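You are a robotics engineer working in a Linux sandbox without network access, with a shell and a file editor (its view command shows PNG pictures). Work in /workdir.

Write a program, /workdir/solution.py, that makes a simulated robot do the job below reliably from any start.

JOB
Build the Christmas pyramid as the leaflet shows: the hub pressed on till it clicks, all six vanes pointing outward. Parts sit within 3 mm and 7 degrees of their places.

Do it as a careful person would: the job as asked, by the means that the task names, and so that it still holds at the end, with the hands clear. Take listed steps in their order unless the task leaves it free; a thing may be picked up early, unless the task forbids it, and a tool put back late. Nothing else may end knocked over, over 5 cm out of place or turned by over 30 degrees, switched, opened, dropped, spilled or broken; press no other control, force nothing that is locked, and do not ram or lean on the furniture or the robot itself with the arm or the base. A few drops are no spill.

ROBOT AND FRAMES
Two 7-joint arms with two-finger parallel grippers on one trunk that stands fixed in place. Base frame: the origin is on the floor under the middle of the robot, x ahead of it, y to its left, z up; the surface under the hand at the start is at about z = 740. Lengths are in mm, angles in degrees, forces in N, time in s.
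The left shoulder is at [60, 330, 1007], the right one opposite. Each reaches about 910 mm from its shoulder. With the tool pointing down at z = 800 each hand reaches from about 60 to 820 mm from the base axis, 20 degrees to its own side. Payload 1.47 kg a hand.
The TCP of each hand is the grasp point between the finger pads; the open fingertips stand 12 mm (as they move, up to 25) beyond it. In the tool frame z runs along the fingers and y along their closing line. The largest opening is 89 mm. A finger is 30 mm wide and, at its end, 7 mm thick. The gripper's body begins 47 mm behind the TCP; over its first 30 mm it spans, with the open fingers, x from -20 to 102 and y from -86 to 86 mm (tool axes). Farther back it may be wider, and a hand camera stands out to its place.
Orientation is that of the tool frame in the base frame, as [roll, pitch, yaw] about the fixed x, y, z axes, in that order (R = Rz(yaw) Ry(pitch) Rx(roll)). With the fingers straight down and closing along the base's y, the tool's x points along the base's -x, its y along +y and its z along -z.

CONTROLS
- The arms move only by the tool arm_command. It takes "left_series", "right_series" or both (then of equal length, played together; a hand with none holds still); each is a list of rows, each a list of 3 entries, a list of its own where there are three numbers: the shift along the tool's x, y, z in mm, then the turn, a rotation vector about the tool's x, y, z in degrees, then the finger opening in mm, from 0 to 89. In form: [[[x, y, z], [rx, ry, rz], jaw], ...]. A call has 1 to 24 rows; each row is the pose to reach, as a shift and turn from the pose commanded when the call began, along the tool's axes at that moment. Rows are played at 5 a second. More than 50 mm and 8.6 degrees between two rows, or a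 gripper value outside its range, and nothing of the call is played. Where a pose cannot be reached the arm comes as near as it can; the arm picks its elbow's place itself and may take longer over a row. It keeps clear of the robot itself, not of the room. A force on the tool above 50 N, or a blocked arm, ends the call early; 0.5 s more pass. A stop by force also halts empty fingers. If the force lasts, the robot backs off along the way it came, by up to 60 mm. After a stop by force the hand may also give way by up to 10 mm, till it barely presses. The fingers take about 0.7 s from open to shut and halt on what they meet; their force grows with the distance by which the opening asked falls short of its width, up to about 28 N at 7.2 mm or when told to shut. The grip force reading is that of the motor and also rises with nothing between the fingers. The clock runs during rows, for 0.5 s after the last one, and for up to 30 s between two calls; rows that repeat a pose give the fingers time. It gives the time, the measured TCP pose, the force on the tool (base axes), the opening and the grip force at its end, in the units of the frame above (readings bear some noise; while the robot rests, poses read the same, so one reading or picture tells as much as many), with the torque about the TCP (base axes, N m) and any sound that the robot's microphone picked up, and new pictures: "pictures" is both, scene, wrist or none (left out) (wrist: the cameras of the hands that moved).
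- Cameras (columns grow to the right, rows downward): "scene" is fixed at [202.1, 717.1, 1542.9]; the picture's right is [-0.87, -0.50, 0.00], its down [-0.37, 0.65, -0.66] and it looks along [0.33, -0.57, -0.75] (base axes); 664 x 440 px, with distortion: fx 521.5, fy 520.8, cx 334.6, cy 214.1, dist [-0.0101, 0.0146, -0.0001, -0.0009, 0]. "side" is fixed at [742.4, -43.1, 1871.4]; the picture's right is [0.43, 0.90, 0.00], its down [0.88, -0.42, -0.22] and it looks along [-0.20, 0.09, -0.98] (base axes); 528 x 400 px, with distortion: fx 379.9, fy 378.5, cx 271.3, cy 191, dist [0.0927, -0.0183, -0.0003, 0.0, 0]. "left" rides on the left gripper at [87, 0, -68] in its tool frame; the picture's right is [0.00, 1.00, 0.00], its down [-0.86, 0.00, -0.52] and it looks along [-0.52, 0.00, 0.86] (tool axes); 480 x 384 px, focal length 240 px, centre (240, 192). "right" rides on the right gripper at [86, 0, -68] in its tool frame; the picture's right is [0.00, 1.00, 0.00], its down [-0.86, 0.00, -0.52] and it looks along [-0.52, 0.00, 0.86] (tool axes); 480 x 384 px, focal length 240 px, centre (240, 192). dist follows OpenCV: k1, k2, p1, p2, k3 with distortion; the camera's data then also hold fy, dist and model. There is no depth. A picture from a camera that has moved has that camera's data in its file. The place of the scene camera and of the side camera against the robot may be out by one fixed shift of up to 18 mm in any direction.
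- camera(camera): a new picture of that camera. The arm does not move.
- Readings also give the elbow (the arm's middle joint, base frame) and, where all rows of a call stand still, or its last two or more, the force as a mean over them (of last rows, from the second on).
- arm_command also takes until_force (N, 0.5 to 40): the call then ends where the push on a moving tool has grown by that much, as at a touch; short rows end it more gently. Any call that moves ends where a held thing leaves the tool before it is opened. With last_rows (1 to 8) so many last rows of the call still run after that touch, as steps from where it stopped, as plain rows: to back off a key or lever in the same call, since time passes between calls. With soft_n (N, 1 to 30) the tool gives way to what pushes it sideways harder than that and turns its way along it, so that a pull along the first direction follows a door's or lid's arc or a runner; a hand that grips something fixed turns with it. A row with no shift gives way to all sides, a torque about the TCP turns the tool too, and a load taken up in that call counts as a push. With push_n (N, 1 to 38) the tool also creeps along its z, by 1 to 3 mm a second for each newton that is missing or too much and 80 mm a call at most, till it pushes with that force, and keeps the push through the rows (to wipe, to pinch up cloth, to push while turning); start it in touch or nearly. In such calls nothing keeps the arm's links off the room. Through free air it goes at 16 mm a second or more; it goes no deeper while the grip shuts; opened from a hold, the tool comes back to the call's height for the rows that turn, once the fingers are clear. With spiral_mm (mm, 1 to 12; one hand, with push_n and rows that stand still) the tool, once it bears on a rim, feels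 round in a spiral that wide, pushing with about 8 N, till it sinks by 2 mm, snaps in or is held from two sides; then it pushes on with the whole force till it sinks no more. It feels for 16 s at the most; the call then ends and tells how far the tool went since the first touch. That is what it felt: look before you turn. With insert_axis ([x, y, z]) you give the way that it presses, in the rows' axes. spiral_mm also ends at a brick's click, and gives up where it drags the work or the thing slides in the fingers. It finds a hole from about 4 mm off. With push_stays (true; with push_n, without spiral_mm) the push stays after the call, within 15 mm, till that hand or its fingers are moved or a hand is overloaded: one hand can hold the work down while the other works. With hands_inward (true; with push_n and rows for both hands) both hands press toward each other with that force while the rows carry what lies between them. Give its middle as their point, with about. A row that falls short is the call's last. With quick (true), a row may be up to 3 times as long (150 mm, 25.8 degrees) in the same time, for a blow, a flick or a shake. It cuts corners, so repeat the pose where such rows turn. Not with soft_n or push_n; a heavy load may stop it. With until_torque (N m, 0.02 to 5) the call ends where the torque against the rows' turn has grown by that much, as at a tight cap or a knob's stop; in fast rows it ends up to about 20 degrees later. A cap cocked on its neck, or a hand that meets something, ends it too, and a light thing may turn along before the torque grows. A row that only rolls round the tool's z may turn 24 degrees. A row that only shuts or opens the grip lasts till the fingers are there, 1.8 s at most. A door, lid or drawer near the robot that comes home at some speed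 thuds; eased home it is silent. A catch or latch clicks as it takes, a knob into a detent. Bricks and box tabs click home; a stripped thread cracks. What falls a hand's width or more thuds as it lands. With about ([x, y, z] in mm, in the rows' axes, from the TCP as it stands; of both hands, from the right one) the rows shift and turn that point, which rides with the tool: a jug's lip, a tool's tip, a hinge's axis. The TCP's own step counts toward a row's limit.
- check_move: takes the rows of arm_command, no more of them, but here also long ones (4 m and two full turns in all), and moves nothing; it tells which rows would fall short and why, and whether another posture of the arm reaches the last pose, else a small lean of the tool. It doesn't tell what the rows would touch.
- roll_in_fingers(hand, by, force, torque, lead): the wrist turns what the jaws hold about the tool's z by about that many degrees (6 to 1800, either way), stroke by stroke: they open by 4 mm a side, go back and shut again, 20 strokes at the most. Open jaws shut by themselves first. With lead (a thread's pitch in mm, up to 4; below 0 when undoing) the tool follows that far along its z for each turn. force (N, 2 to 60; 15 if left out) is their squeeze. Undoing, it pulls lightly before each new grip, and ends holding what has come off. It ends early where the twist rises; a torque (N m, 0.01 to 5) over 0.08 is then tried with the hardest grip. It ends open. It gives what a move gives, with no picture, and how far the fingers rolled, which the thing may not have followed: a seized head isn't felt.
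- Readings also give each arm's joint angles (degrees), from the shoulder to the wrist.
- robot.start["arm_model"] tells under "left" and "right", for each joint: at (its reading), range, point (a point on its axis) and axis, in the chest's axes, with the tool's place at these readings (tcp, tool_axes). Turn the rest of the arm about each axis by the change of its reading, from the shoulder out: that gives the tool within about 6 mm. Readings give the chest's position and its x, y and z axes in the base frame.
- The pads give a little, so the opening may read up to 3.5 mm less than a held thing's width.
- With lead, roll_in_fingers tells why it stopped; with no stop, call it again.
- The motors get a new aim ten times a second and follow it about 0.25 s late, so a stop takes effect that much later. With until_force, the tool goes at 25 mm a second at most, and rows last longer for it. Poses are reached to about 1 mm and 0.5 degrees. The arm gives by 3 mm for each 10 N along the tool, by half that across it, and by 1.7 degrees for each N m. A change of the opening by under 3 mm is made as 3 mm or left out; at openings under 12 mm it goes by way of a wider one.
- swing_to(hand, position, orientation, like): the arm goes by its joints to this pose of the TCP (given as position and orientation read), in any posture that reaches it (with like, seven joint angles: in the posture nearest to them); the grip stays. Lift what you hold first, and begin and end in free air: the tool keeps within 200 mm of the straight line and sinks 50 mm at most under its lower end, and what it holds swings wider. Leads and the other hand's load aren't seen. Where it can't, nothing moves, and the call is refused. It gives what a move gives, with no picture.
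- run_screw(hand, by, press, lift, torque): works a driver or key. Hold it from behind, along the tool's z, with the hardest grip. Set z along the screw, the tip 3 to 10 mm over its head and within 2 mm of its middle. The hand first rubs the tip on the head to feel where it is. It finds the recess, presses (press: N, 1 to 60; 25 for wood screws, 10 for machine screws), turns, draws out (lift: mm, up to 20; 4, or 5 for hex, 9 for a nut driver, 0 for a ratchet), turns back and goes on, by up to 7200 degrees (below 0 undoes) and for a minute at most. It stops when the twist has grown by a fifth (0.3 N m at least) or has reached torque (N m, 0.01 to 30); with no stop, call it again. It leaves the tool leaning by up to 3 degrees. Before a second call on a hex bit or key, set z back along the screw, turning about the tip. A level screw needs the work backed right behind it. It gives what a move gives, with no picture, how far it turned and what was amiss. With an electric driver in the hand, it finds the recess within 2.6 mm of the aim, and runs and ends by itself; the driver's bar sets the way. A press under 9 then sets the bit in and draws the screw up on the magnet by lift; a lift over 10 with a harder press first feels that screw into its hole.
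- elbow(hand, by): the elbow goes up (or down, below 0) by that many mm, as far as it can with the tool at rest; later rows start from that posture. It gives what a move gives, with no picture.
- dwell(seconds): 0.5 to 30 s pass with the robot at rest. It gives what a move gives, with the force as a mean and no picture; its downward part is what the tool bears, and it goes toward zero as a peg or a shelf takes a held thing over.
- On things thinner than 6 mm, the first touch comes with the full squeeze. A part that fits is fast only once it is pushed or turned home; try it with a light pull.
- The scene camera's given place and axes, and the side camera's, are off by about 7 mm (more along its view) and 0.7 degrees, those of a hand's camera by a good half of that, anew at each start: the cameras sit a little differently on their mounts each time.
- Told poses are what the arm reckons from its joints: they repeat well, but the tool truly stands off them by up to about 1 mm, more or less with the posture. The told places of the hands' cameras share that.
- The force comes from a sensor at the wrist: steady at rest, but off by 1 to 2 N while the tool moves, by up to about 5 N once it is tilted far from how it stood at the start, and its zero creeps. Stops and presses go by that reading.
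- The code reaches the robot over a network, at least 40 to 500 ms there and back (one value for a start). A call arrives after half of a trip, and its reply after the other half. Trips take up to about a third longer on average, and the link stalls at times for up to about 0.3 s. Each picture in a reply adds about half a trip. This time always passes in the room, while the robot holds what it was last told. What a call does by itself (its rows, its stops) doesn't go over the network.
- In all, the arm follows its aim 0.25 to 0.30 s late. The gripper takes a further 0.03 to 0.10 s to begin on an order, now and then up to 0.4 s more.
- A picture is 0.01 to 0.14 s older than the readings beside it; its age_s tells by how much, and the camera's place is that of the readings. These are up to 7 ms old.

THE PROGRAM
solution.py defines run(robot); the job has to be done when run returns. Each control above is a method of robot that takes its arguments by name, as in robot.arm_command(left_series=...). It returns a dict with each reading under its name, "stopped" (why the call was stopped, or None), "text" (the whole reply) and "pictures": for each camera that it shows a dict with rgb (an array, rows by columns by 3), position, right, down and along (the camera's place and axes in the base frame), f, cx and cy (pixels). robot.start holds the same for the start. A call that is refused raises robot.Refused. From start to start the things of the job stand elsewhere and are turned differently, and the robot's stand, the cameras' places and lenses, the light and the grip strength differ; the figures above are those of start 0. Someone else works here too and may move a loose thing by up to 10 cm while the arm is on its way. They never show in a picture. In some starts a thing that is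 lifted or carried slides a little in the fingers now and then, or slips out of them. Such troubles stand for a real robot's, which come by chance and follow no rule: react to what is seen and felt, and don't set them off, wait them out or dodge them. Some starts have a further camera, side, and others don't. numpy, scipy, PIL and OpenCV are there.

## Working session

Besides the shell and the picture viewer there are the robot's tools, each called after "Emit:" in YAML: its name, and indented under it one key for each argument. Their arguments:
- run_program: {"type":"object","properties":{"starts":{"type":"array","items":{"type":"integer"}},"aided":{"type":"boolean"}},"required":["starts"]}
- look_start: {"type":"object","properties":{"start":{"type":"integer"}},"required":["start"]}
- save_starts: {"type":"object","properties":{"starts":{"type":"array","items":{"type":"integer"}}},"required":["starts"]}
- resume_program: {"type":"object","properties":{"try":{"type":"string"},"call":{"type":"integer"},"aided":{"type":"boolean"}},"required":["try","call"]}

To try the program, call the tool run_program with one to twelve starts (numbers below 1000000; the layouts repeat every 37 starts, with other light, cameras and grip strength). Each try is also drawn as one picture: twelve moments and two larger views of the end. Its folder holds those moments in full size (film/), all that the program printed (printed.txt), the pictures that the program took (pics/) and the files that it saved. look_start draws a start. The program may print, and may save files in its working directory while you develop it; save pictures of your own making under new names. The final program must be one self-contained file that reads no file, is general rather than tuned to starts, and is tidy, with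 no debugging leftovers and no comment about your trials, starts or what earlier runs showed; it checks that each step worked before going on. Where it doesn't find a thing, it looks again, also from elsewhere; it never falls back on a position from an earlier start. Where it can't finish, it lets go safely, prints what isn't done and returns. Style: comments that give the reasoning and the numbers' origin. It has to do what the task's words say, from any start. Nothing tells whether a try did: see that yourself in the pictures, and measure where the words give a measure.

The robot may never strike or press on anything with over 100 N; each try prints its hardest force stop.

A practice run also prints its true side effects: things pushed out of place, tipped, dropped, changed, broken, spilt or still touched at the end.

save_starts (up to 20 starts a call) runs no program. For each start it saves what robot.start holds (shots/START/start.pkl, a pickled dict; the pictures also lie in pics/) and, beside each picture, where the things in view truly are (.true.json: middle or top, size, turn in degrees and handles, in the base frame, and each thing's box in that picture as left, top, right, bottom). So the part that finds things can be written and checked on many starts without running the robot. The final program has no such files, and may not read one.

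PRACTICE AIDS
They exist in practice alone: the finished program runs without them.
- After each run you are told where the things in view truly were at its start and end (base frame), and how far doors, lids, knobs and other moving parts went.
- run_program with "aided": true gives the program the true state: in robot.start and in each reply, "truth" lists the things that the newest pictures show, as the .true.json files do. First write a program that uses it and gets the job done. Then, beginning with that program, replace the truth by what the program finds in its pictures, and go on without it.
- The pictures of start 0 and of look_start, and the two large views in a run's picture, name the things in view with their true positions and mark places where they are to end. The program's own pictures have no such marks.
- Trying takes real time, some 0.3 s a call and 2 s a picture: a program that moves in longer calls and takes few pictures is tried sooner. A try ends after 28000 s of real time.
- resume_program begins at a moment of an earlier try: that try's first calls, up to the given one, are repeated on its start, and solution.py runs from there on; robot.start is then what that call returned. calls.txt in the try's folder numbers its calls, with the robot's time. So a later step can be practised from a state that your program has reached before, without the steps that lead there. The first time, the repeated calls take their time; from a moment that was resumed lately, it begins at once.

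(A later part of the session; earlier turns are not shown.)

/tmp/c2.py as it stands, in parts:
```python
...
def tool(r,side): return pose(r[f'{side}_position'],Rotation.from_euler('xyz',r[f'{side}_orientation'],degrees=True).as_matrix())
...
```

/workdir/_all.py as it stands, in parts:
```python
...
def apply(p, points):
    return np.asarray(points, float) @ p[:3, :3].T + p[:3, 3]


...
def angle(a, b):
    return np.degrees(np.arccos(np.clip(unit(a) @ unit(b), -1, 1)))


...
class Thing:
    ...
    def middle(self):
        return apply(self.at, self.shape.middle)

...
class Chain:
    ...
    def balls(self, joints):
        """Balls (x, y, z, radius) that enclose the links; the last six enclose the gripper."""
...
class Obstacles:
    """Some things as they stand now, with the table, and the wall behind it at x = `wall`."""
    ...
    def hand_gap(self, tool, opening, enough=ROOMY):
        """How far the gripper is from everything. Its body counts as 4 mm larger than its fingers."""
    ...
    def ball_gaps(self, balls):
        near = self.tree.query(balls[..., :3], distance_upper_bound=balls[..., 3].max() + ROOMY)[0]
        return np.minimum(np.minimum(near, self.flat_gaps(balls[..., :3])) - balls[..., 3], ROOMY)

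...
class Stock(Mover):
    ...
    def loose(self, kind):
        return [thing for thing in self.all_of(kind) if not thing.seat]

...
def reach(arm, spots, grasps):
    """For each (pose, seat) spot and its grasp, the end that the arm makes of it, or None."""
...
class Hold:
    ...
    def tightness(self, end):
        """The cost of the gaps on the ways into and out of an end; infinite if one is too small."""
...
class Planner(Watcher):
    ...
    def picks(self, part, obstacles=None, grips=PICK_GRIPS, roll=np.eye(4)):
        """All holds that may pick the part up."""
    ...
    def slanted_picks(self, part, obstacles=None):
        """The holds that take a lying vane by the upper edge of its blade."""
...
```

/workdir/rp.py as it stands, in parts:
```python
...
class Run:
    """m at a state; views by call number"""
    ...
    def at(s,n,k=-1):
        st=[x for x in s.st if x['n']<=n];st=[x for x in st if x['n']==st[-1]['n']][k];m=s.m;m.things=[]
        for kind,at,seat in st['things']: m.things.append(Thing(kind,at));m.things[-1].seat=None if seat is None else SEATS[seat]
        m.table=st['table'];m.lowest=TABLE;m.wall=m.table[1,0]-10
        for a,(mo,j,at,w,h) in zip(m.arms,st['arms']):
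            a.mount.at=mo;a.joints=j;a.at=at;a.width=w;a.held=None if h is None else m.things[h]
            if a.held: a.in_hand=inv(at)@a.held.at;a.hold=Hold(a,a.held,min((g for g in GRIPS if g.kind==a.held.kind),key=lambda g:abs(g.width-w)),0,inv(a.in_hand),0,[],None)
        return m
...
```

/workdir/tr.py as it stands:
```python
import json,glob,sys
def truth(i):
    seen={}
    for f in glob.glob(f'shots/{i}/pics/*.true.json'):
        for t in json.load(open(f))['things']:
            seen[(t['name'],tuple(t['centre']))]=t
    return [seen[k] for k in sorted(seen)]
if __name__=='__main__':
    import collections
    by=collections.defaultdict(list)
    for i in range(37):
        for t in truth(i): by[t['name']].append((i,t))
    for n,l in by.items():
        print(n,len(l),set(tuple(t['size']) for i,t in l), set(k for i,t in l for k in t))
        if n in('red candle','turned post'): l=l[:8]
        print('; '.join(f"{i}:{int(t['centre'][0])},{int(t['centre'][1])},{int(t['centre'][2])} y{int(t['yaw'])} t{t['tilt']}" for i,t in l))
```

```bash
cd /workdir && grep -l CRASH runs/032*/log.txt; grep -H "STRAYED\|UNSLID" runs/032*/log.txt; grep -v "work \[\|line_up\|lower to\|confirm\|reach_in\|pinch\|^[0-9]* \[\|host\|held merit\|seated\|rotor\|peeks\|push [0-9-]\|refind\|found; missing \[\]" runs/032_start186/log.txt | cut -c1-170 | head -150
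```

```text
runs/032_start159/log.txt:369 STRAYED left [ -21. 77. 29. 54. 56. 117. -120.] [ 10. -3. -22. -2. 18. 9. -4.]
35 rescue vane rw9l-50t37(1.0,1.5) False [872. -46. 750.]
42 rescue vane rw9l-50t38(1.5,1.2) False [871. -44. 748.]
45 rescue vane None True [871. -44. 747.]
45 nudge vane right [30. 17. 0.] tilt 45 [871. -44. 747.]
53 pushed [30. 18. -0.] [ 0.8 -0.6 1.3]
55 search ['vane'] [901.17 -26.45 747.1 ]
68 rescue vane None True [880. -32. 750.]
68 nudge vane right [ 9. 34. 0.] tilt 45 [880. -32. 750.]
76 pushed [ 9. 34. 0.] [ 1.2 -0.4 1.4]
78 search ['vane'] [887.37 2.39 747.86]
92 rescue vane None False [898. -17. 749.]
92 spindle t=140 cpu 36 1.4 lw16l-45t45(0.0,0.4)-lw16l-45t45(0.0,1.0) [883. 250. 832.] tilt 0
109 deliver 1.1 lw16l-45t45(0.0,0.0)-lw16l-45t45(0.0,1.1)
143 rescue vane None False [898. -17. 749.]
143 fir t=208 cpu 48 4.8 rw21l-30t30(2.0,0.2)-rw21l-30t30(2.0,2.5) [523. 163. 769.] tilt 0
164 deliver 1.9 rw21l-30t29(0.0,0.0)-rw21l-30t29(0.0,1.9)
192 rescue vane None False [898. -17. 749.]
192 fir t=276 cpu 58 2.2 lw21l15t15(1.0,0.1)-lw21l15t13(1.0,1.1) [747. 351. 770.] tilt 0
209 deliver 0.8 lw21l15t15(0.0,0.0)-lw21l15t13(0.0,0.8)
240 rescue vane None False [898. -17. 749.]
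240 fir t=336 cpu 65 2.5 lw21l15t15(1.0,0.1)-lw21l15t14(1.0,1.3) [607. 352. 769.] tilt 0
257 deliver 1.3 lw21l15t15(0.0,0.0)-lw21l15t13(0.0,1.3)
287 rescue vane None False [898. -17. 749.]
287 post t=391 cpu 70 1.0 lw21l-30t30(0.0,0.2)-lw21l-30t30(0.0,0.7) [724. 209. 823.] tilt 0
304 deliver 0.7 lw21l-30t30(0.0,0.0)-lw21l-30t30(0.0,0.7)
337 rescue vane None False [898. -17. 749.]
337 post t=450 cpu 75 1.2 lw21l-30t30(0.0,0.1)-lw21l-30t30(0.0,1.0) [724. 149. 822.] tilt 0
354 deliver 1.0 lw21l-30t30(0.0,0.0)-lw21l-30t30(0.0,1.0)
390 rescue vane None False [898. -17. 749.]
390 bar t=514 cpu 80 2.1 rw28l-30t30(0.6,0.9)-rw28l-30t30(0.6,0.6) [563. -4. 748.] tilt 1
402 rescue vane None False [898. -17. 749.]
402 bar t=537 cpu 83 3.0 rw28l-30t30(1.7,0.8)-rw28l-30t30(1.7,0.5) [561. -4. 745.] tilt 2
413 deliver 0.5 rw28l-30t30(0.0,0.0)-rw28l-30t30(0.0,0.5)
464 rescue vane None False [898. -17. 749.]
464 drag [-90. 0. 0.] rw20l30t30(1.1,1.0)
475 dragged [-88. -1. 1.] [6. 0.1 0.8]
477 search [] [627.54 -42.46 761.1 ]
493 candle t=677 cpu 108 2.0 rw14l-45t45(0.0,0.5)-rw14l-45t45(0.0,1.5) [614. 149. 780.] tilt 0
513 deliver 1.4 rw14l-45t45(0.0,0.0)-rw14l-45t46(0.0,1.4)
539 candle t=738 cpu 112 0.8 rw14l-30t30(0.0,0.2)-rw14l-30t30(0.0,0.5) [614. 209. 780.] tilt 0
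557 deliver 0.6 rw14l-30t30(0.0,0.0)-rw14l-30t32(0.0,0.6)
584 candle t=802 cpu 123 0.7 lw14l-15t15(0.1,0.1)-lw14l-15t15(0.1,0.5) [614. 269. 780.] tilt 0
600 deliver 0.5 lw14l-15t15(0.0,0.0)-lw14l-15t16(0.0,0.5)
634 candle t=862 cpu 127 0.5 lw14l-15t15(0.1,0.1)-lw14l-15t15(0.1,0.4) [669. 270. 780.] tilt 0
650 deliver 0.4 lw14l-15t15(0.0,0.0)-lw14l-15t16(0.0,0.4)
677 hub t=910 cpu 130 0.7 rw64l0t0(0.1,0.2)-rw64l0t0(0.1,0.5) [ 589. -209. 762.] tilt 0
695 deliver 0.4 rw64l0t0(0.0,0.0)-rw64l0t0(0.0,0.4)
730 ! r None snap
736 vane t=987 cpu 137 0.8 rw6l-20t19(0.1,0.2)-rw6l-20t20(0.1,0.6) [ 703. -388. 767.] tilt 2
736 preset parks [20. 18. 16. 14. 10. 6. 1.]
756 deliver 0.6 rw6l-20t18(0.0,0.0)-rw6l-20t20(0.0,0.6)
788 vane t=1049 cpu 143 4.7 lw2l160t40(1.2,0.7)=>rw9l10t10(0.1,1.2) [ 573. -320. 749.] tilt 86
805 deliver 2.7 lw2l160t40(0.0,0.0)=>rw9l10t10(0.1,1.1)
817 taker sees 0.87 [ 0.2 1.4 0.1 0.1 -0.8 1.2]
828 deliver 1.1 rw9l10t87(0.0,0.0)-rw9l10t10(0.0,1.1)
862 vane t=1145 cpu 155 4.7 rw2l-170t37(1.2,0.4)=>lw9l10t10(0.4,1.2) [ 583. -390. 749.] tilt 87
880 deliver 3.2 rw2l-170t39(0.0,0.0)=>lw9l10t10(0.4,1.2)
893 taker sees 0.89 [ 1.9 -1.1 0.4 -0. -0.1 0.1]
904 deliver 0.9 lw9l10t75(0.0,0.0)-lw9l10t10(0.0,0.9)
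941 vane t=1247 cpu 164 2.9 rw6l-30t46(0.2,1.0)-rw6l-30t30(0.2,1.7) [ 758. -205. 760.] tilt 35
951 vane t=1265 cpu 165 3.6 rw6l-20t42(0.7,1.4)-rw6l-20t20(0.7,1.5) [ 759. -205. 757.] tilt 36
962 deliver 1.2 rw6l-20t41(0.0,0.0)-rw6l-20t19(0.0,1.2)
967 ! r stopped (right hand): the held thing left the tool; the commanded pose is now the measured thud
967 MISHAP the right arm was stopped on its way: stopped (right hand): the held thing left the tool; the commanded pose is now the measured one
967 search ['vane'] [ 719.54 -146.18 1013.42]
982 rescue vane None True [ 833. -126. 747.]
982 nudge vane right [-25. 25. 0.] tilt 45 [ 833. -126. 747.]
991 pushed [-25. 24. 1.] [ 1.8 -1. 1.6]
993 search ['vane'] [ 808.28 -101.34 749.14]
1008 rescue vane None True [ 830. -104. 747.]
1008 nudge vane right [-30. 17. 0.] tilt 45 [ 830. -104. 747.]
1013 rescue vane None True [ 829. -103. 749.]
1013 nudge vane right [-35. 0. 0.] tilt 45 [ 829. -103. 749.]
1016 vane t=1367 cpu 183 6.9 rw9l130t36(2.5,1.3)=>lw9l10t10(0.1,1.4) [ 829. -103. 749.] tilt 94
1031 deliver 3.0 rw9l130t36(0.0,0.0)=>lw9l10t10(0.1,1.4)
1045 taker sees 0.92 [-0.1 1.1 1.5 0.4 -0.1 0.1]
1056 deliver 3.8 lw9l10t47(0.0,0.0)=>rw2l40t64(1.1,1.2)
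1068 taker sees 0.92 [ 0.2 0.1 -0.8 0.1 0.6 -0.5]
1079 deliver 1.0 rw2l40t40(0.0,0.0)-rw2l40t64(0.0,1.0)
1115 vane t=1499 cpu 202 no plan
1123 vane t=1510 cpu 204 no plan
1123 MISHAP the vane cannot be gripped where it seems to lie
1123 search ['vane'] [898.24 -16.54 749. ]
1136 vane t=1529 cpu 210 no plan
1136 nudge vane right [ 9. -34. 0.] tilt 45 [ 913. -380. 746.]
1144 pushed [ 9. -33. 1.] [-0.4 0.9 4. ]
1146 search ['vane'] [ 921.12 -414.04 747.81]
1161 vane t=1568 cpu 215 no plan
1161 nudge vane right [34. -9. 0.] tilt 45 [ 918. -399. 746.]
1169 pushed [34. -9. 1.] [-1.1 -0.7 4.2]
1171 search ['vane'] [ 951.5 -407.56 747.19]
1186 vane t=1610 cpu 221 no plan
1186 MISHAP the vane cannot be gripped where it seems to lie
1186 search ['vane'] [898.8 -16.62 748.46]
1199 vane t=1628 cpu 226 no plan
1199 MISHAP the vane cannot be gripped where it seems to lie
1199 search ['vane'] [898.61 -16.44 749.43]
1211 vane t=1644 cpu 232 no plan
1211 MISHAP the vane cannot be gripped where it seems to lie
1211 search ['vane'] [ 941.41 -405.9 745.49]
1225 vane t=1664 cpu 237 no plan
1225 MISHAP the vane cannot be gripped where it seems to lie
1225 search ['vane'] [ 940.96 -406.41 746.42]
1241 vane t=1686 cpu 242 no plan
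1241 MISHAP the vane cannot be gripped where it seems to lie
1241 search ['vane'] [898.82 -16.72 748.9 ]
1253 vane t=1702 cpu 247 no plan
1253 MISHAP the vane cannot be gripped where it seems to lie
1253 search ['vane'] [899.67 -15.3 746.02]
1266 vane t=1717 cpu 253 no plan
1266 nudge vane right [ 9. -34. 0.] tilt 45 [ 941. -405. 748.]
1270 vane t=1724 cpu 254 no plan
1270 nudge vane right [ 9. -34. 0.] tilt 45 [ 940. -407. 746.]
1277 pushed [ 9. -33. 1.] [ 0.7 -1.2 1.6]
1279 search ['vane'] [ 949.08 -439.95 746.92]
1292 vane t=1756 cpu 258 no plan
1292 MISHAP the vane cannot be gripped where it seems to lie
1292 search ['vane'] [ 944.63 -407.38 745.68]
1306 vane t=1777 cpu 262 no plan
1306 MISHAP the vane cannot be gripped where it seems to lie
1306 search ['vane'] [898.45 -16.75 748.9 ]
1318 vane t=1794 cpu 266 no plan
1318 MISHAP the vane cannot be gripped where it seems to lie
1318 search ['vane'] [898.89 -16.34 748.78]
1330 vane t=1807 cpu 270 no plan
1330 MISHAP the vane cannot be gripped where it seems to lie
1330 search ['vane'] [ 944.32 -407.25 745.34]
1344 vane t=1827 cpu 274 no plan
1344 MISHAP the vane cannot be gripped where it seems to lie
1344 search ['vane'] [ 944.33 -408.63 744.95]
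1356 vane t=1842 cpu 278 no plan
1356 MISHAP the vane cannot be gripped where it seems to lie
1356 search ['vane'] [898.6 -16.39 749.47]
1368 vane t=1857 cpu 282 no plan
1368 MISHAP the vane cannot be gripped where it seems to lie
1368 search ['vane'] [899.64 -16.91 748.47]
1380 vane t=1872 cpu 287 no plan
1380 MISHAP the vane cannot be gripped where it seems to lie
1380 search ['vane'] [ 945.29 -407.35 744.85]
1394 vane t=1892 cpu 291 no plan
1394 MISHAP the vane cannot be gripped where it seems to lie
1394 search ['vane'] [ 943.99 -407.73 746.09]
1408 vane t=1912 cpu 295 no plan
1408 MISHAP the vane cannot be gripped where it seems to lie
1408 search ['vane'] [898.86 -16.76 749.87]
1422 vane t=1930 cpu 302 no plan
1422 MISHAP the vane cannot be gripped where it seems to lie
1422 search ['vane'] [899.45 -16.87 748.18]
1438 END False
```

View /workdir/runs/032_start186/film.png

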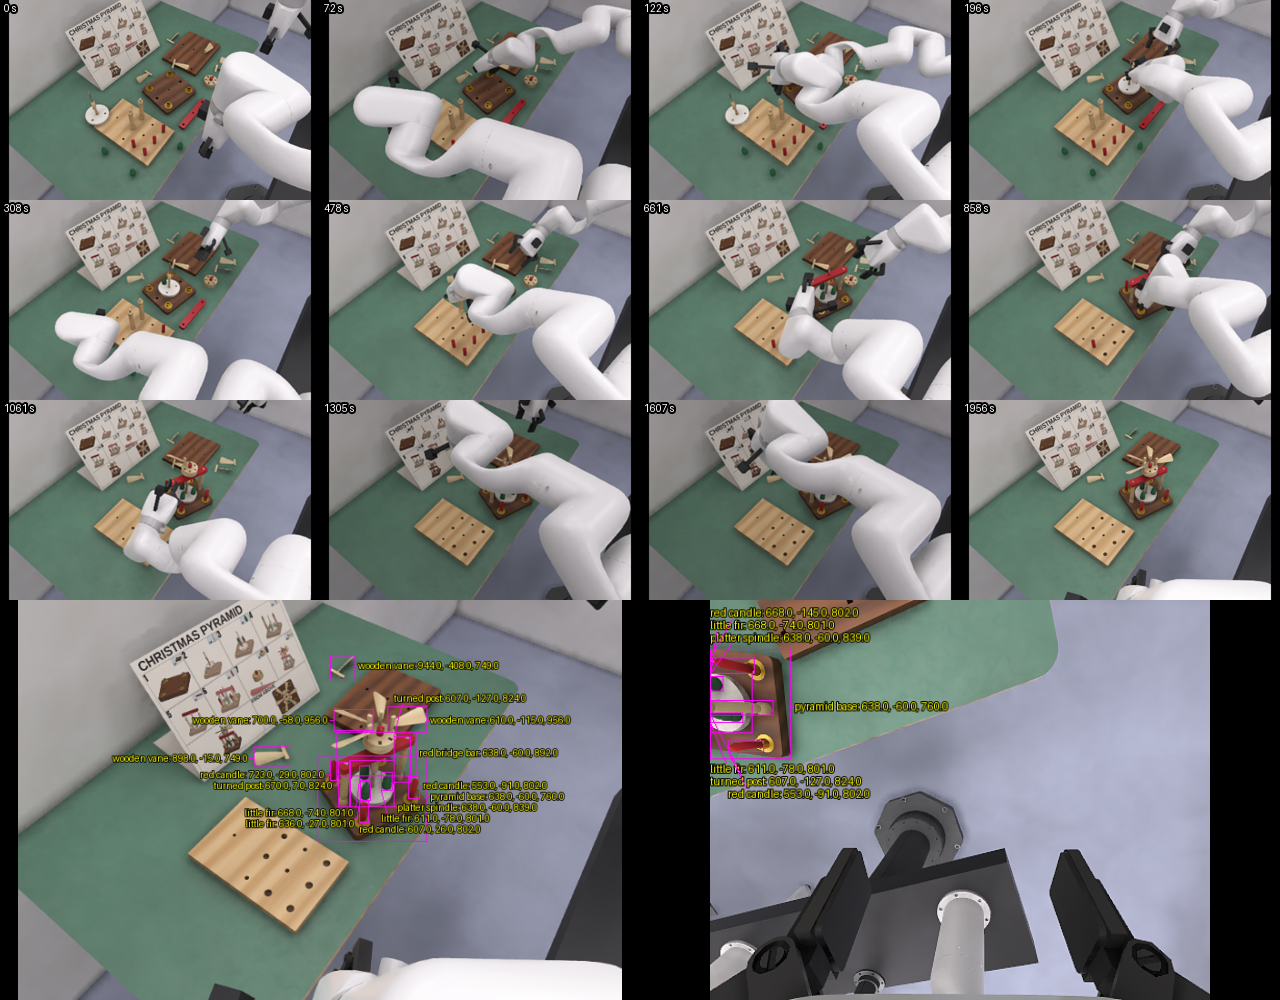

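```bash
cd /workdir && for r in runs/*_start{1,38,75,112,149}; do echo $r $(tail -1 $r/log.txt); grep "rescue\|nudge\|vane t=" $r/log.txt | grep "\[ *8[5-9][0-9]\|\[ *9[0-9][0-9]" | cut -c1-130 | head -6; done 2>/dev/null | tail -50; sed -n 1,100p src/p7_plan.py; sed -n 136,176p src/p7_plan.py
```

```text
runs/016_start1 297 seated merit 0.92 [ 0.3 0. -0.7] [ 0. 0.1 -0. ]
runs/017_start1 1197 END False
35 rescue vane rw9l-50t37(1.5,1.5) [872. -44. 750.]
runs/018_start1 76 part 1.0 [-40. 20. 38. 127. -78. -58. 50.] dev [ 1. -0. -1. 0. 0. -0. 0.] dt 1.4
runs/019_start1 401 dev [ 39. 3. -6. 144. -10. -63. -15.] [ 46. 43. -4. 86. 39. -51. -25.] [ 41. 25. -6. 92. -142. 38. 152.]
runs/020_start1 1223 STRAYED right [ 96. 67. -91. 98. 5. -9. 100.] [ -38. -45. 71. -9. -119. 46. 64.]
runs/006_start38
runs/021_start75 416 held merit 0.91 [-0. 0.1 -0.2 0.6 -0. -0.1] width 28.0
35 rescue vane rw9l-50t37(1.8,1.5) [873. -44. 750.]
runs/024_start112 2346 END False
35 rescue vane rw9l-50t37(1.0,1.4) False [872. -43. 751.]
runs/025_start149 1278 END True
35 rescue vane rw9l-50t37(1.8,1.5) False [872. -44. 750.]

# ---------------------------------------------------------------------------------------------
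# Choosing a grasp that works at both ends
# ---------------------------------------------------------------------------------------------

BACK = 50.0  # the open fingers start this far from a grasp, and end this far from a seat
HOVER = 8.0  # height of a part's foot over the mouth of its hole while both are measured
STAND_OFF = 130.0  # from there the two hands approach each other in a straight line
HANDOVER_COST = 1.5  # costs are in one scale, on which a finger's gap of only LEAST_GAP is 1.5 too
LEAST_GAP = 1.3  # between a finger and anything that it is not to touch


class Grip:
    """A way to pinch a part: across its `width` along `closing`, with the pads over `patch`.

    The patch's points lie in the middle plane. Pads that cover `enough` of them hold firmly.
    The fingers come with `play` mm to spare.
    """

    def __init__(self, kind, closing, width, patch, enough, cost=0.0, play=12.0, leans=range(-90, 91, 15)):
        self.kind, self.closing, self.width = kind, closing, width
        self.patch, self.enough, self.cost = patch, enough, cost
        self.round = kind not in ('bar', 'vane')
        self.coarse = not 5 < width < 15  # a candle and a vane's stem have to be met to the millimetre
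        self.opening, self.release = width + play, max(width + 8, 12.5)  # under 12 mm the jaws overshoot
        self.leans = range(-180, 180, 10) if kind == 'vane' else leans
        self.yaws = range(0, PERIOD[kind], 15) if self.round and PERIOD[kind] else (0,)


def along_axis(low, high):
    return np.outer(np.arange(low + 0.5, high), Z)


def lattice(*spans, step=1.0):
    return box(*(np.arange(low + step / 2, high, step) if high > low else (low,) for low, high in spans))


def blade_patch(along=(5, 76), across=(-15, 15)):
    points = lattice(along, across, (0, 0), step=3.0)
    return apply(BLADE, points[np.abs(points[:, 1]) < 5.3 + points[:, 0] * 0.165])


GRIPS = [Grip('spindle', Y, 15.8, along_axis(90, 117), 22),
         Grip('fir', Y, 20.6, along_axis(25, 33), 8),
         Grip('fir', Y, 22.8, along_axis(10, 18), 8, cost=0.5),
         Grip('post', Y, 21.0, along_axis(124, 138), 14),
         Grip('post', Y, 17.8, along_axis(45, 110), 25, cost=0.3),
         Grip('bar', Y, 28.0, lattice((-20, 20), (0, 0), (0, 16), step=2.0), 85),
         Grip('candle', Y, 13.8, along_axis(20, 63), 20),
         Grip('hub', Y, 63.8, along_axis(0, HUB_TOP), 14),
         *(Grip('vane', way * Y, 5.8, lattice((-4.4, 4.4), (0, 0), (13, 48)), 70) for way in (1, -1)),
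         *(Grip('vane', way * X, 8.8, lattice((0, 0), (-2.9, 2.9), (13, 48)), 55) for way in (1, -1)),
         *(Grip('vane', way * BLADE[:3, 2], 2.4, blade_patch(), 28, cost=0.3) for way in (1, -1))]
# A lying vane's blade stands up at 55 degrees. Fingers that cannot get square to it may take its
# upper edge at a slant; the light vane then rolls into line as they shut.
EDGE_GRIPS = [Grip('vane', way * BLADE[:3, 2], 2.4, blade_patch((40, 76), across), 20, play=22)
              for way in (1, -1) for across in ((3, 15), (-15, -3))]
# A bar that has fallen on its edge is taken by its faces, near an end, which leaves its middle to the other hand.
PICK_GRIPS = GRIPS + [Grip('bar', way * Z, 16.0, lattice((42, 76), (-14, 14), (8, 8), step=2.0), 85, cost=0.5) for way in (1, -1)]
# Handles on what is built: a cup to drag the base by, and the knob that the fingers straddle to press the hub.
CUP = Grip('cup', Y, 19.6, along_axis(28, 40), 7)
KNOB = Grip('hub', Y, 14.6, along_axis(HUB_TOP, 40), 10, leans=range(-30, 31, 10))


def off_finger(points, x, tip, half_x, length, rounding):
    """Distances of points from a finger's face (below 0 on it), for finger places (x, tip) in rows."""
    dx = np.abs(points[:, 0] - x[:, None]) - half_x + rounding
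    dz = np.abs(points[:, 2] - tip[:, None] + length / 2) - length / 2 + rounding
    return np.hypot(np.maximum(dx, 0), np.maximum(dz, 0)) + np.minimum(np.maximum(dx, dz), 0) - rounding


@lru_cache(maxsize=None)
def pad_places(grip, lean):
    """Tool poses in the part's frame that pinch it from one direction, and their costs, the best first."""
    down = np.cross(grip.closing, np.cross(grip.closing, Z if abs(grip.closing @ Z) < 1 else Y))
    tool = frame(grip.patch.mean(0), grip.closing, apply(turn(lean * grip.closing), down))
    patch, skin = apply(inv(tool), grip.patch), apply(inv(tool), SHAPES[grip.kind].skin)
    (x0, _, z0), (x1, _, z1) = patch.min(0), patch.max(0)
    x, _, tip = lattice((x0 - 12, x1 + 12), (0, 0), (z0 + 3, z1 + 20), step=1.0 + grip.coarse).T
    # Round things squirt out of the pads' edge, so they count only from some way in.
    inside = -off_finger(patch, x, tip - 1.4, 14.6, 37, 2.4)
    covered = ramp(inside, 2, 6) if grip.round else ramp(inside, -0.5, 1.5)
    hold = np.minimum(covered.sum(1) / grip.enough, 1)
    x, tip, covered, hold = (values[hold > 0.35] for values in (x, tip, covered, hold))
    wider = skin[(np.abs(skin[:, 1]) > grip.width / 2 + 0.4) & (np.abs(skin[:, 1]) < grip.opening / 2 + 8)]
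    clear = off_finger(wider, x, tip, 16.2, 60, 4.5).min(1, initial=ROOMY)
    centre = covered @ patch / covered.sum(1, keepdims=True)
    # A push on the part's foot twists it out of the pads the more, the farther they are off its axis.
    lever = norm(apply(tool, centre)[:, :2])
    cost = (grip.cost + 4 * (1 - hold) ** 2 + 1.2 * ramp(clear, 4.5, LEAST_GAP) + 0.015 * lever
            + 0.015 * np.hypot(centre[:, 0] - x, tip - centre[:, 2] - 11))
    order = [k for k in np.argsort(cost) if clear[k] > LEAST_GAP]
    tools = np.tile(tool, (len(order), 1, 1))
    tools[:, :3, 3] = apply(tool, np.c_[x, 0 * x, tip - fingertip(grip.width)][order])
    return tools, cost[order]


@lru_cache(maxsize=None)
def finger_corners(opening):
    corners = pads(opening).points


class End:
    """One end of a carry: the part's pose and the tool's, in a seat or else where it is picked up."""

    def __init__(self, at, seat, tool, joints, cost):
        self.at, self.seat, self.tool, self.joints, self.cost = at, seat, tool, joints, cost
        self.rise = 45.0 + (seat.depth if seat else 5)  # from there up the part may be swung
        self.way_out = -tool[:3, 2]  # of the open fingers
        self.postures, self.hopeless = None, False

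    @property
    def ready(self):
        return pose(BACK * self.way_out) @ self.tool

    @property
    def top(self):
        return pose(self.rise * Z) @ self.tool


def reach(arm, spots, grasps):
    """For each (pose, seat) spot and its grasp, the end that the arm makes of it, or None."""
    tools = np.array([at for at, _ in spots]) @ grasps
    down = np.flatnonzero(tools[:, 2, 2] < [0.3 if seat else -0.15 for _, seat in spots])
    ends = [None] * len(spots)
    for k, joints, cost in zip(down, *arm.chain.solve(tools[down], arm.joints, effort=0.3)):
        at, seat = spots[k]
        if np.isfinite(cost):
            if seat:
                # The hand's own camera should have the part's foot in its picture, and near.
                foot = apply(inv(tools[k] @ arm.mount.at), at[:3, 3])
                cost += 1.2 * ramp(abs(np.degrees(np.arctan2(foot[1], foot[2])) + 3), 28, 38) + norm(foot) / 400
                # Seen end on, a part shows little of how it is held.
                cost += ramp(angle((tools[k] @ arm.mount.at)[:3, 3] - at[:3, 3], Z), 25, 10)
            ends[k] = End(at, seat, tools[k], joints, cost + 0.5 * (1 + tools[k, 2, 2]))
    return ends


class Hold:
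    """One arm's grasp of a part, and the best of the ends that it has in mind, worked out when asked for.
```

```bash
cd /workdir && sed -n 1,105p src/p4_arm.py; sed -n 1,45p runs/032_start186/log.txt | cut -c1-150
```

```text
# ---------------------------------------------------------------------------------------------
# Arms
# ---------------------------------------------------------------------------------------------

OPEN = 89.0  # the fingers' widest opening


def dot(a, b):
    return (a * b).sum(-1)


def wrap(degrees):
    return (degrees + 180) % 360 - 180


class Chain:
    """One arm's kinematics in the base frame. Each of its axes is square to the next."""

    def __init__(self, start, side):
        model = start['arm_model'][side]
        moved = pose(start['chest position'], np.transpose(start['chest axes']))
        self.axes, self.points = np.zeros((2, 7, 3))
        for j, (reading, axis, point) in enumerate(zip(model['at'], unit(model['axis']), np.array(model['point']))):
            self.axes[j], self.points[j] = moved[:3, :3] @ axis, apply(moved, point)
            moved = moved @ turn(-reading * axis, point)
        self.tool = moved @ pose(model['tcp'], np.transpose(model['tool_axes']))
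        self.shoulder = self.points[0]
        # A margin of 10 degrees leaves room for the robot's own choice of elbow during rows. The
        # tighter bounds on the elbow and the wrist keep the arm from folding onto itself. That on
        # the shoulder keeps the upper arm from leaning far back, where swing_to picks other postures.
        self.low, self.high = (np.array(model['range']) + [10, -10]).T
        self.low[[1, 5]], self.high[[3, 5]] = (-52, -70), (160, 140)
        self.zero = self.angles(self.axes)
        self.last = np.arange(self.low[6], self.high[6] + 1, 5.0)
        self.back = np.array([inv(self.tool) @ turn(-a * self.axes[6], self.points[6]) for a in self.last])

    def angles(self, axes):
        """Each of the first six joints' angles, as the turn from the axis before to the axis after."""
        before = np.concatenate([np.broadcast_to(self.axes[1], axes[..., :1, :].shape), axes[..., :5, :]], -2)
        after = axes[..., 1:, :]
        return np.degrees(np.arctan2(dot(np.cross(before, after), axes[..., :6, :]), dot(before, after)))

    def forward(self, joints):
        """The tool's poses, and the points on the joints' axes, for rows of joint angles."""
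        moved, points = np.tile(np.eye(4), (len(joints), 1, 1)), []
        for axis, point, degrees in zip(self.axes, self.points, np.transpose(joints)):
            points.append(moved[:, :3, :3] @ point + moved[:, :3, 3])
            step = np.tile(np.eye(4), (len(joints), 1, 1))
            step[:, :3, :3] = Rotation.from_rotvec(np.outer(degrees, axis), degrees=True).as_matrix()
            step[:, :3, 3] = point - step[:, :3, :3] @ point
            moved = moved @ step
        return moved @ self.tool, np.stack(points, 1)

    def postures(self, tools):
        """All postures for the tool poses: whose each is, its joint angles, and how awkward it is.

        With the last joint's angle chosen, the wrist's place and axis are known. The distance from
        the shoulder gives the elbow's angle, and the arm's plane follows since the forearm is square
        to the wrist's axis. Vectors in the arm's plane are written as complex numbers.
        """
        last, back = self.last, self.back
        line = (tools[:, None, :3] @ (back @ np.r_[self.points[5], 1])[..., None])[..., 0] - self.shoulder
        wrist = (tools[:, None, :3, :3] @ (back[:, :3, :3] @ self.axes[5])[..., None])[..., 0]
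        plane = self.axes[2] + 1j * np.cross(self.axes[3], self.axes[2])
        upper, fore = (self.points[3] - self.shoulder) @ plane, (self.points[5] - self.points[3]) @ plane
        # The last 8 mm of the reach are left unused: there the elbow is nearly straight.
        spare = abs(upper) + abs(fore) - 8 - norm(line)
        owner, which = np.nonzero((spare > 0) & (norm(line) > 150))
        line, wrist, spare = line[owner, which], wrist[owner, which], spare[owner, which]
        bend = np.arccos((dot(line, line) - abs(upper) ** 2 - abs(fore) ** 2) / (2 * abs(upper * fore)))
        elbow = np.exp(1j * (np.angle(upper / fore) + bend))
        pointing = np.exp(-1j * np.angle(upper + fore * elbow))
        third, fifth = pointing, (self.axes[4] @ plane) * elbow * pointing
        line = unit(line)
        across = wrist - dot(wrist, line)[:, None] * line
        cosine = -fifth.real / fifth.imag * dot(wrist, line) / np.maximum(norm(across), 1e-9)
        found = []
        keep = np.flatnonzero(np.abs(cosine) < 1)
        line, across, cosine = line[keep], unit(across[keep]), cosine[keep, None]
        for way in (1, -1):
            side = cosine * across + way * np.sqrt(1 - cosine ** 2) * np.cross(line, across)
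            upper_axis, fore_axis, arm = (c.real[:, None] * line + c.imag[:, None] * side
                                          for c in (third[keep], fifth[keep], upper * pointing[keep]))
            # The elbow belongs above the line from the shoulder to the wrist.
            raised = dot(unit(arm - dot(arm, line)[:, None] * line), unit(Z - line[:, 2:] * line))
            for flip in (1, -1):
                axes = np.stack([np.broadcast_to(self.axes[0], line.shape),
                                 flip * unit(np.cross(self.axes[0], upper_axis)), upper_axis, np.cross(line, side),
                                 fore_axis, wrist[keep], tools[owner[keep], :3, :3] @ (self.axes[6] @ self.tool[:3, :3])], 1)
                joints = np.c_[wrap(self.angles(axes) - self.zero), last[which[keep]]]
                margin = np.minimum(joints - self.low, self.high - joints).min(1)
                awkward = (3 * (1 - raised) + (joints[:, 2] / 110) ** 2 + (joints[:, 4] / 130) ** 2
                           + 0.8 * ramp(joints[:, 5], -25, -65) + ramp(margin, 25, 0) ** 2 + 1.5 * ramp(spare[keep], 40, 0) ** 2)
                good = (margin >= 0) & (raised > 0.1)
                found.append((owner[keep][good], joints[good], awkward[good]))
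        return map(np.concatenate, zip(*found))

    def solve(self, tools, like, effort=1.0):
        """For each pose the best posture and its cost, which is infinite where there is none.

        Turning a joint 200 degrees away from `like` costs `effort`.
        """
        tools = np.reshape(tools, (-1, 4, 4))
        like = np.broadcast_to(like, (len(tools), 7))
35 rescue vane rw9l-50t37(1.0,1.5) False [872. -46. 750.]
39 confirm vane merit 0.91 moved 4.3
39 [0.9 0.8] [871.6 -44.4 746.2] tilt 86.6
42 confirm vane merit 0.92 moved 1.8
42 [0.94 0.85] [871.4 -44.4 747.8] tilt 87.2
42 rescue vane rw9l-50t38(1.5,1.2) False [871. -44. 748.]
45 confirm vane merit 0.92 moved 3.6
45 [0.95] [871. -44.5 747.4] tilt 87.1
45 rescue vane None True [871. -44. 747.]
45 nudge vane right [30. 17. 0.] tilt 45 [871. -44. 747.]
49 confirm vane merit 0.86 moved 0.8
49 [0.95] [871.1 -44. 747.1] tilt 87.2
52 reach_in short 0.2 [ 0.7 -0.5 1.4]
53 pushed [30. 18. -0.] [ 0.8 -0.6 1.3]
55 search ['vane'] [901.17 -26.45 747.1 ]
68 refind base 0.95 3119 [2.2 0.1]
68 found; missing []
68 rescue vane None True [880. -32. 750.]
68 nudge vane right [ 9. 34. 0.] tilt 45 [880. -32. 750.]
72 confirm vane merit 0.91 moved 3.8
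72 [0.89 0.81] [878.6 -31.8 747.5] tilt 87.0
75 reach_in short 0.2 [0.9 0. 1.7]
76 pushed [ 9. 34. 0.] [ 1.2 -0.4 1.4]
78 search ['vane'] [887.37 2.39 747.86]
92 refind base 0.97 3395 [1.9 0.1]
92 found; missing []
92 rescue vane None False [898. -17. 749.]
92 spindle t=140 cpu 36 1.4 lw16l-45t45(0.0,0.4)-lw16l-45t45(0.0,1.0) [883. 250. 832.] tilt 0
96 confirm spindle merit 0.88 moved 2.6
96 [0.92 0.92 0.69 0.7 0.7 0.74 0.73 0.92] [882.4 250. 833.8] tilt 0.2
101 confirm spindle merit 0.93 moved 1.7
101 [0.93 0.92 0.72 0.72 0.72 0.75 0.74 0.92] [881.7 251.3 833.1] tilt 0.1
104 reach_in short 0.9 [ 0.8 -0.5 -0.5]
105 pinch width 16.0 of 15.8 [ 0.7 -0.4 -0.3]
109 held merit 0.94 [ 0.2 -0.2 0.2 -0.3 0.1 0.2] width 16.0
109 deliver 1.1 lw16l-45t45(0.0,0.0)-lw16l-45t45(0.0,1.1)
112 host [0.92] [ 1.2 0.6 -2.5 0.1 0.1 0.1] eye [ -49. -279. 144.]
123 peeks 2
127 work [0.95 0.95] slip [-0.1 -0.1 0.6 -0.1 0.2 -0.1] h 35.9
127 line_up off [0.3 0.8 9.9] [-0.3 0.1 0.1]
132 work [0.94 0.95] slip [-0. -0.1 0.6 -0. 0.1 -0.1] h 25.9
132 line_up off [-0.3 -1.2 5.4] [-0.3 0.2 -0.5]
135 lower to -2.0 got -0.3 [0.5 0.3 1.2]
138 work [0.93 0.94] slip [ 0. -0.1 0.5 -0. 0.1 -0.1] h -0.3
143 seated merit 0.96 [-0. -0.1 -0.4] [-0. 0.3 0.1]
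```

```bash
cd /workdir && grep -n "vane t=\|nudge\|MISHAP\|lay_down" runs/025_start149/log.txt runs/024_start112/log.txt | cut -c1-170 | head -50; sed -n 105,112p src/p4_arm.py; grep -n "def _sh" -B1 -A8 rec.py; sed -n 428,457p src/p7_plan.py
```

```text
runs/025_start149/log.txt:9:50 lay_down at [ 570. -586. 745.]
runs/025_start149/log.txt:131:404 lay_down at [623. 387. 816.]
runs/025_start149/log.txt:134:412 MISHAP the bar could not be brought to a seat as it was held
runs/025_start149/log.txt:137:420 MISHAP the bar is not where it was
runs/025_start149/log.txt:204:617 MISHAP the candle has slid in the fingers
runs/025_start149/log.txt:296:844 vane t=1415 cpu 259 1.3 rw6l-30t29(0.1,0.4)-rw6l-30t30(0.1,0.8) [ 703. -387. 769.] tilt 1
runs/025_start149/log.txt:316:890 vane t=1486 cpu 267 4.1 rw9l-90t8(0.4,0.4)=>lw2l-30t60(1.0,0.9) [ 573. -320. 750.] tilt 86
runs/025_start149/log.txt:341:960 vane t=1593 cpu 275 2.8 rw6l-30t47(0.2,1.0)-rw6l-30t30(0.2,1.7) [ 758. -205. 761.] tilt 37
runs/025_start149/log.txt:361:1013 vane t=1674 cpu 283 4.4 rw9l-90t8(0.4,0.6)=>lw2l-30t60(1.0,1.0) [ 583. -390. 751.] tilt 87
runs/025_start149/log.txt:386:1090 vane t=1785 cpu 292 5.2 rw9l-50t37(1.8,1.1)-rw9l-50t50(1.8,2.3) [ 568. -542. 749.] tilt 86
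runs/025_start149/log.txt:407:1145 vane t=1871 cpu 299 no plan
runs/025_start149/log.txt:417:1168 MISHAP the left arm finds no clear way
runs/025_start149/log.txt:420:1173 MISHAP the left arm finds no clear way
runs/025_start149/log.txt:423:1178 MISHAP the left arm finds no clear way
runs/024_start112/log.txt:9:50 lay_down at [ 618. -258. 757.]
runs/024_start112/log.txt:131:392 MISHAP the bar has slipped out of the fingers
runs/024_start112/log.txt:246:700 lay_down at [553. 152. 745.]
runs/024_start112/log.txt:250:707 MISHAP the candle could not be brought to a seat as it was held
runs/024_start112/log.txt:253:711 MISHAP the candle is not where it was
runs/024_start112/log.txt:262:764 MISHAP the candle is not to be found
runs/024_start112/log.txt:269:804 MISHAP the candle is not to be found
runs/024_start112/log.txt:276:843 MISHAP the candle is not to be found
runs/024_start112/log.txt:283:883 MISHAP the candle is not to be found
runs/024_start112/log.txt:290:923 MISHAP the candle is not to be found
runs/024_start112/log.txt:297:961 MISHAP the candle is not to be found
runs/024_start112/log.txt:304:1001 MISHAP the candle is not to be found
runs/024_start112/log.txt:311:1041 MISHAP the candle is not to be found
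runs/024_start112/log.txt:318:1081 MISHAP the candle is not to be found
runs/024_start112/log.txt:325:1121 MISHAP the candle is not to be found
runs/024_start112/log.txt:332:1159 MISHAP the candle is not to be found
runs/024_start112/log.txt:339:1199 MISHAP the candle is not to be found
runs/024_start112/log.txt:346:1238 MISHAP the candle is not to be found
runs/024_start112/log.txt:353:1278 MISHAP the candle is not to be found
runs/024_start112/log.txt:360:1318 MISHAP the candle is not to be found
runs/024_start112/log.txt:367:1356 MISHAP the candle is not to be found
runs/024_start112/log.txt:374:1396 MISHAP the candle is not to be found
runs/024_start112/log.txt:381:1436 MISHAP the candle is not to be found
runs/024_start112/log.txt:388:1476 MISHAP the candle is not to be found
runs/024_start112/log.txt:395:1516 MISHAP the candle is not to be found
runs/024_start112/log.txt:402:1554 MISHAP the candle is not to be found
runs/024_start112/log.txt:409:1594 MISHAP the candle is not to be found
runs/024_start112/log.txt:416:1633 MISHAP the candle is not to be found
runs/024_start112/log.txt:423:1673 MISHAP the candle is not to be found
runs/024_start112/log.txt:430:1713 MISHAP the candle is not to be found
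runs/024_start112/log.txt:437:1751 MISHAP the candle is not to be found
runs/024_start112/log.txt:444:1791 MISHAP the candle is not to be found
runs/024_start112/log.txt:451:1831 MISHAP the candle is not to be found
runs/024_start112/log.txt:458:1871 MISHAP the candle is not to be found
runs/024_start112/log.txt:465:1911 MISHAP the candle is not to be found
runs/024_start112/log.txt:472:1949 MISHAP the candle is not to be found
        like = np.broadcast_to(like, (len(tools), 7))
        best, costs = np.array(like), np.full(len(tools), np.inf)
        for first in range(0, len(tools), 500):
            owner, joints, cost = self.postures(tools[first:first + 500])
            owner = owner + first
            cost = cost + effort * norm(joints - like[owner]) / 200
            order = np.lexsort((cost, owner))
            order = order[np.unique(owner[order], return_index=True)[1]]
17-Mover.__init__ = _i
18:def _sh(h): return f"{h.arm.side[0]}w{h.grip.width:.0f}l{h.lean}t{angle(h.end.tool[:3,2],-Z):.0f}({h.weakness:.1f},{h.cost:.1f})"
19-def _off(m, part):
20-    local = inv(turned_like(part.kind, m.seat_pose(part.seat), part.at)) @ part.at
21-    return np.round(local[:3, 3], 1), np.round(rotvec(local), 1)
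22-def show(p): return f"{p.cost:.1f} "+_sh(p.pick)+('=>' if p.meeting else '-')+_sh(p.place)
23-class Recorder:
24-    def __init__(s, robot):
25-        s.r = robot; s.start = robot.start; s.Refused = robot.Refused; s.f = open('rec.pkl', 'wb'); s.n = 0; s.t = 0
26-        s.put(('start', {}, robot.start))
        return None

    def open_seats(self, kind):
        """The far seats come first, so that the hands need not reach over what they have built."""
        return sorted(self.free_seats(kind), key=lambda seat: -self.seat_pose(seat)[0, 3])

    def plan(self, picks, kind):
        """The best plan for the first seat that one of the picks can fill, or None."""
        for seat in self.open_seats(kind) if picks else ():
            places = self.places(picks[0].part, seat, self.arms)
            direct = self.direct_plan(picks, places)
            plan = self.handover_plan(picks, places, direct.cost if direct else np.inf) or direct
            if plan:
                return plan
        return None

    def plan_from_hand(self, arm):
        """The same for a part that is in the fingers already."""
        part, taken = arm.held, Taken(arm)
        for seat in self.open_seats(part.kind):
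            at = self.seat_pose(seat)
            direct = Taken(arm, [(spun, seat) for spun in at @ spins(part.kind)], self.obstacles().around(at[:3, 3]))
            if direct.cost > HANDOVER_COST + 1.5:
                plan = self.handover_plan([taken], self.places(part, seat, [self.other(arm)]), direct.cost)
                if plan:
                    return plan
            if direct.end:
                return Plan(direct.cost, taken, direct)
        return None
```

```bash
cd /workdir && cat > q43.py <<'E'
from rp import *
import time,collections
R=Run('032_start186')
def sh(h): return '%s w%.0f l%d weak %.1f'%(h.arm.side[0],h.grip.width,h.lean,h.weakness)
def why(m,p):
    print('part',np.round(p.middle,1),'tilt %.1f'%p.tilt,'axis',p.at[:3,2],'x',p.at[:3,0],'lowest',apply(p.at,p.shape.points)[:,2].min())
    for name,H in (('plain',m.picks(p)),('slant',m.slanted_picks(p))):
        rows=[]
        for h in H:
            for end in filter(None,reach(h.arm,[(e.at,e.seat) for e in h.rough],h.grasp)):
                O=h.obstacles;g=O.hand_gap(end.tool,h.grip.opening,8);tab=Obstacles([],np.inf).hand_gap(end.tool,h.grip.opening,8)
                arm=O.ball_gaps(h.arm.chain.balls(end.joints)[:,:-6]).min()
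                rows.append((g,tab,arm,sh(h),angle(end.tool[:3,2],-Z),end.cost,h.tightness(end),end.postures is not None))
        print(name,len(H),len(rows))
        for r in sorted(rows,key=lambda r:-r[0])[:8]: print('   gap %.1f table %.1f arm %.1f %s tilt %.0f cost %.1f tight %.1f post %s'%r)
for n,sel in ((42,0),(45,0),(1115,0),(1115,1),(1123,1)):
    m=R.at(n);V=[v for v in m.loose('vane') if v.middle[0]>850];V.sort(key=lambda v:-v.middle[1])
    print('==',n);why(m,V[sel if len(V)>1 else 0])
E
OMP_NUM_THREADS=1 python q43.py
```

```text
== 42
part [871.4 -44.4 747.8] tilt 87.2 axis [-0.99  0.12  0.05] x [0.12 0.99 0.11] lowest 737.7173434407433
plain 28 26
   gap 1.7 table 1.7 arm 20.0 r w9 l-50 weak 2.1 tilt 38 cost 0.7 tight 0.6 post True
   gap 1.6 table 1.6 arm 20.0 r w9 l-40 weak 2.1 tilt 48 cost 0.6 tight 0.7 post True
   gap 1.5 table 1.5 arm 20.0 r w9 l-50 weak 1.5 tilt 38 cost 0.6 tight 0.6 post True
   gap 1.4 table 1.4 arm 20.0 r w9 l-40 weak 1.4 tilt 48 cost 0.5 tight 0.8 post True
   gap -6.9 table 1.6 arm 20.0 r w9 l-30 weak 2.1 tilt 57 cost 1.3 tight inf post False
   gap -7.1 table 1.6 arm 20.0 r w9 l-30 weak 1.4 tilt 57 cost 1.3 tight inf post False
   gap -8.1 table 1.5 arm 20.0 r w9 l-30 weak 1.6 tilt 57 cost 1.1 tight inf post False
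   gap -9.3 table 1.7 arm 20.0 r w9 l50 weak 2.5 tilt 38 cost 1.0 tight inf post False
slant 0 0
== 45
part [871.  -44.5 747.4] tilt 87.1 axis [-0.99  0.12  0.05] x [0.12 0.99 0.12] lowest 737.4304831691484
plain 0 0
slant 0 0
== 1115
part [898.2 -16.5 749. ] tilt 85.9 axis [-0.83  0.56  0.07] x [0.56 0.82 0.12] lowest 739.3423717250315
plain 0 0
slant 0 0
== 1115
part [ 912.3 -382.   751.8] tilt 86.8 axis [ 1.   -0.01  0.06] x [-0.02 -0.99  0.1 ] lowest 741.444850823126
plain 4 2
   gap -11.6 table 3.7 arm -13.3 r w9 l150 weak 2.4 tilt 63 cost 2.0 tight inf post False
   gap -37.9 table -37.9 arm -0.0 r w9 l-150 weak 2.6 tilt 63 cost 2.4 tight inf post False
slant 118 113
   gap 2.6 table 6.6 arm 20.0 r w2 l-170 weak 1.0 tilt 38 cost 1.5 tight 0.5 post True
   gap 2.6 table 6.7 arm 20.0 r w2 l170 weak 1.0 tilt 38 cost 1.6 tight 0.5 post True
   gap 1.8 table 5.3 arm 20.0 r w2 l-170 weak 1.0 tilt 38 cost 1.5 tight 0.7 post True
   gap 1.7 table 5.0 arm 20.0 r w2 l-180 weak 1.0 tilt 39 cost 1.4 tight 0.9 post True
   gap 1.5 table 6.0 arm 20.0 r w2 l-180 weak 1.4 tilt 39 cost 1.3 tight 0.4 post True
   gap 1.3 table 4.5 arm 20.0 r w2 l-180 weak 0.9 tilt 39 cost 1.2 tight 0.9 post True
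   gap 0.9 table 4.4 arm 20.0 r w2 l-180 weak 1.8 tilt 39 cost 1.6 tight inf post False
   gap 0.6 table 4.3 arm 20.0 r w2 l-180 weak 1.6 tilt 39 cost 1.5 tight inf post False
== 1123
part [ 913.  -380.5  746.2] tilt 86.4 axis [ 1.   -0.01  0.06] x [-0.02 -0.99  0.12] lowest 736.5237103290962
plain 0 0
slant 12 12
   gap 0.2 table 4.2 arm 20.0 r w2 l-180 weak 2.7 tilt 39 cost 1.0 tight inf post False
   gap -0.4 table 4.0 arm 20.0 r w2 l-180 weak 2.7 tilt 39 cost 1.2 tight inf post False
   gap -0.8 table 2.2 arm 20.0 r w2 l-180 weak 2.5 tilt 39 cost 1.2 tight inf post False
   gap -1.0 table 2.1 arm 20.0 r w2 l-180 weak 2.2 tilt 39 cost 1.4 tight inf post False
   gap -1.1 table 2.1 arm 20.0 r w2 l-180 weak 1.2 tilt 39 cost 1.1 tight inf post False
   gap -1.1 table 2.0 arm 20.0 r w2 l-180 weak 1.1 tilt 39 cost 1.3 tight inf post False
   gap -1.1 table 2.6 arm 20.0 r w2 l-180 weak 2.6 tilt 39 cost 1.2 tight inf post False
   gap -1.1 table 2.7 arm 20.0 r w2 l-180 weak 2.5 tilt 39 cost 1.0 tight inf post False
```

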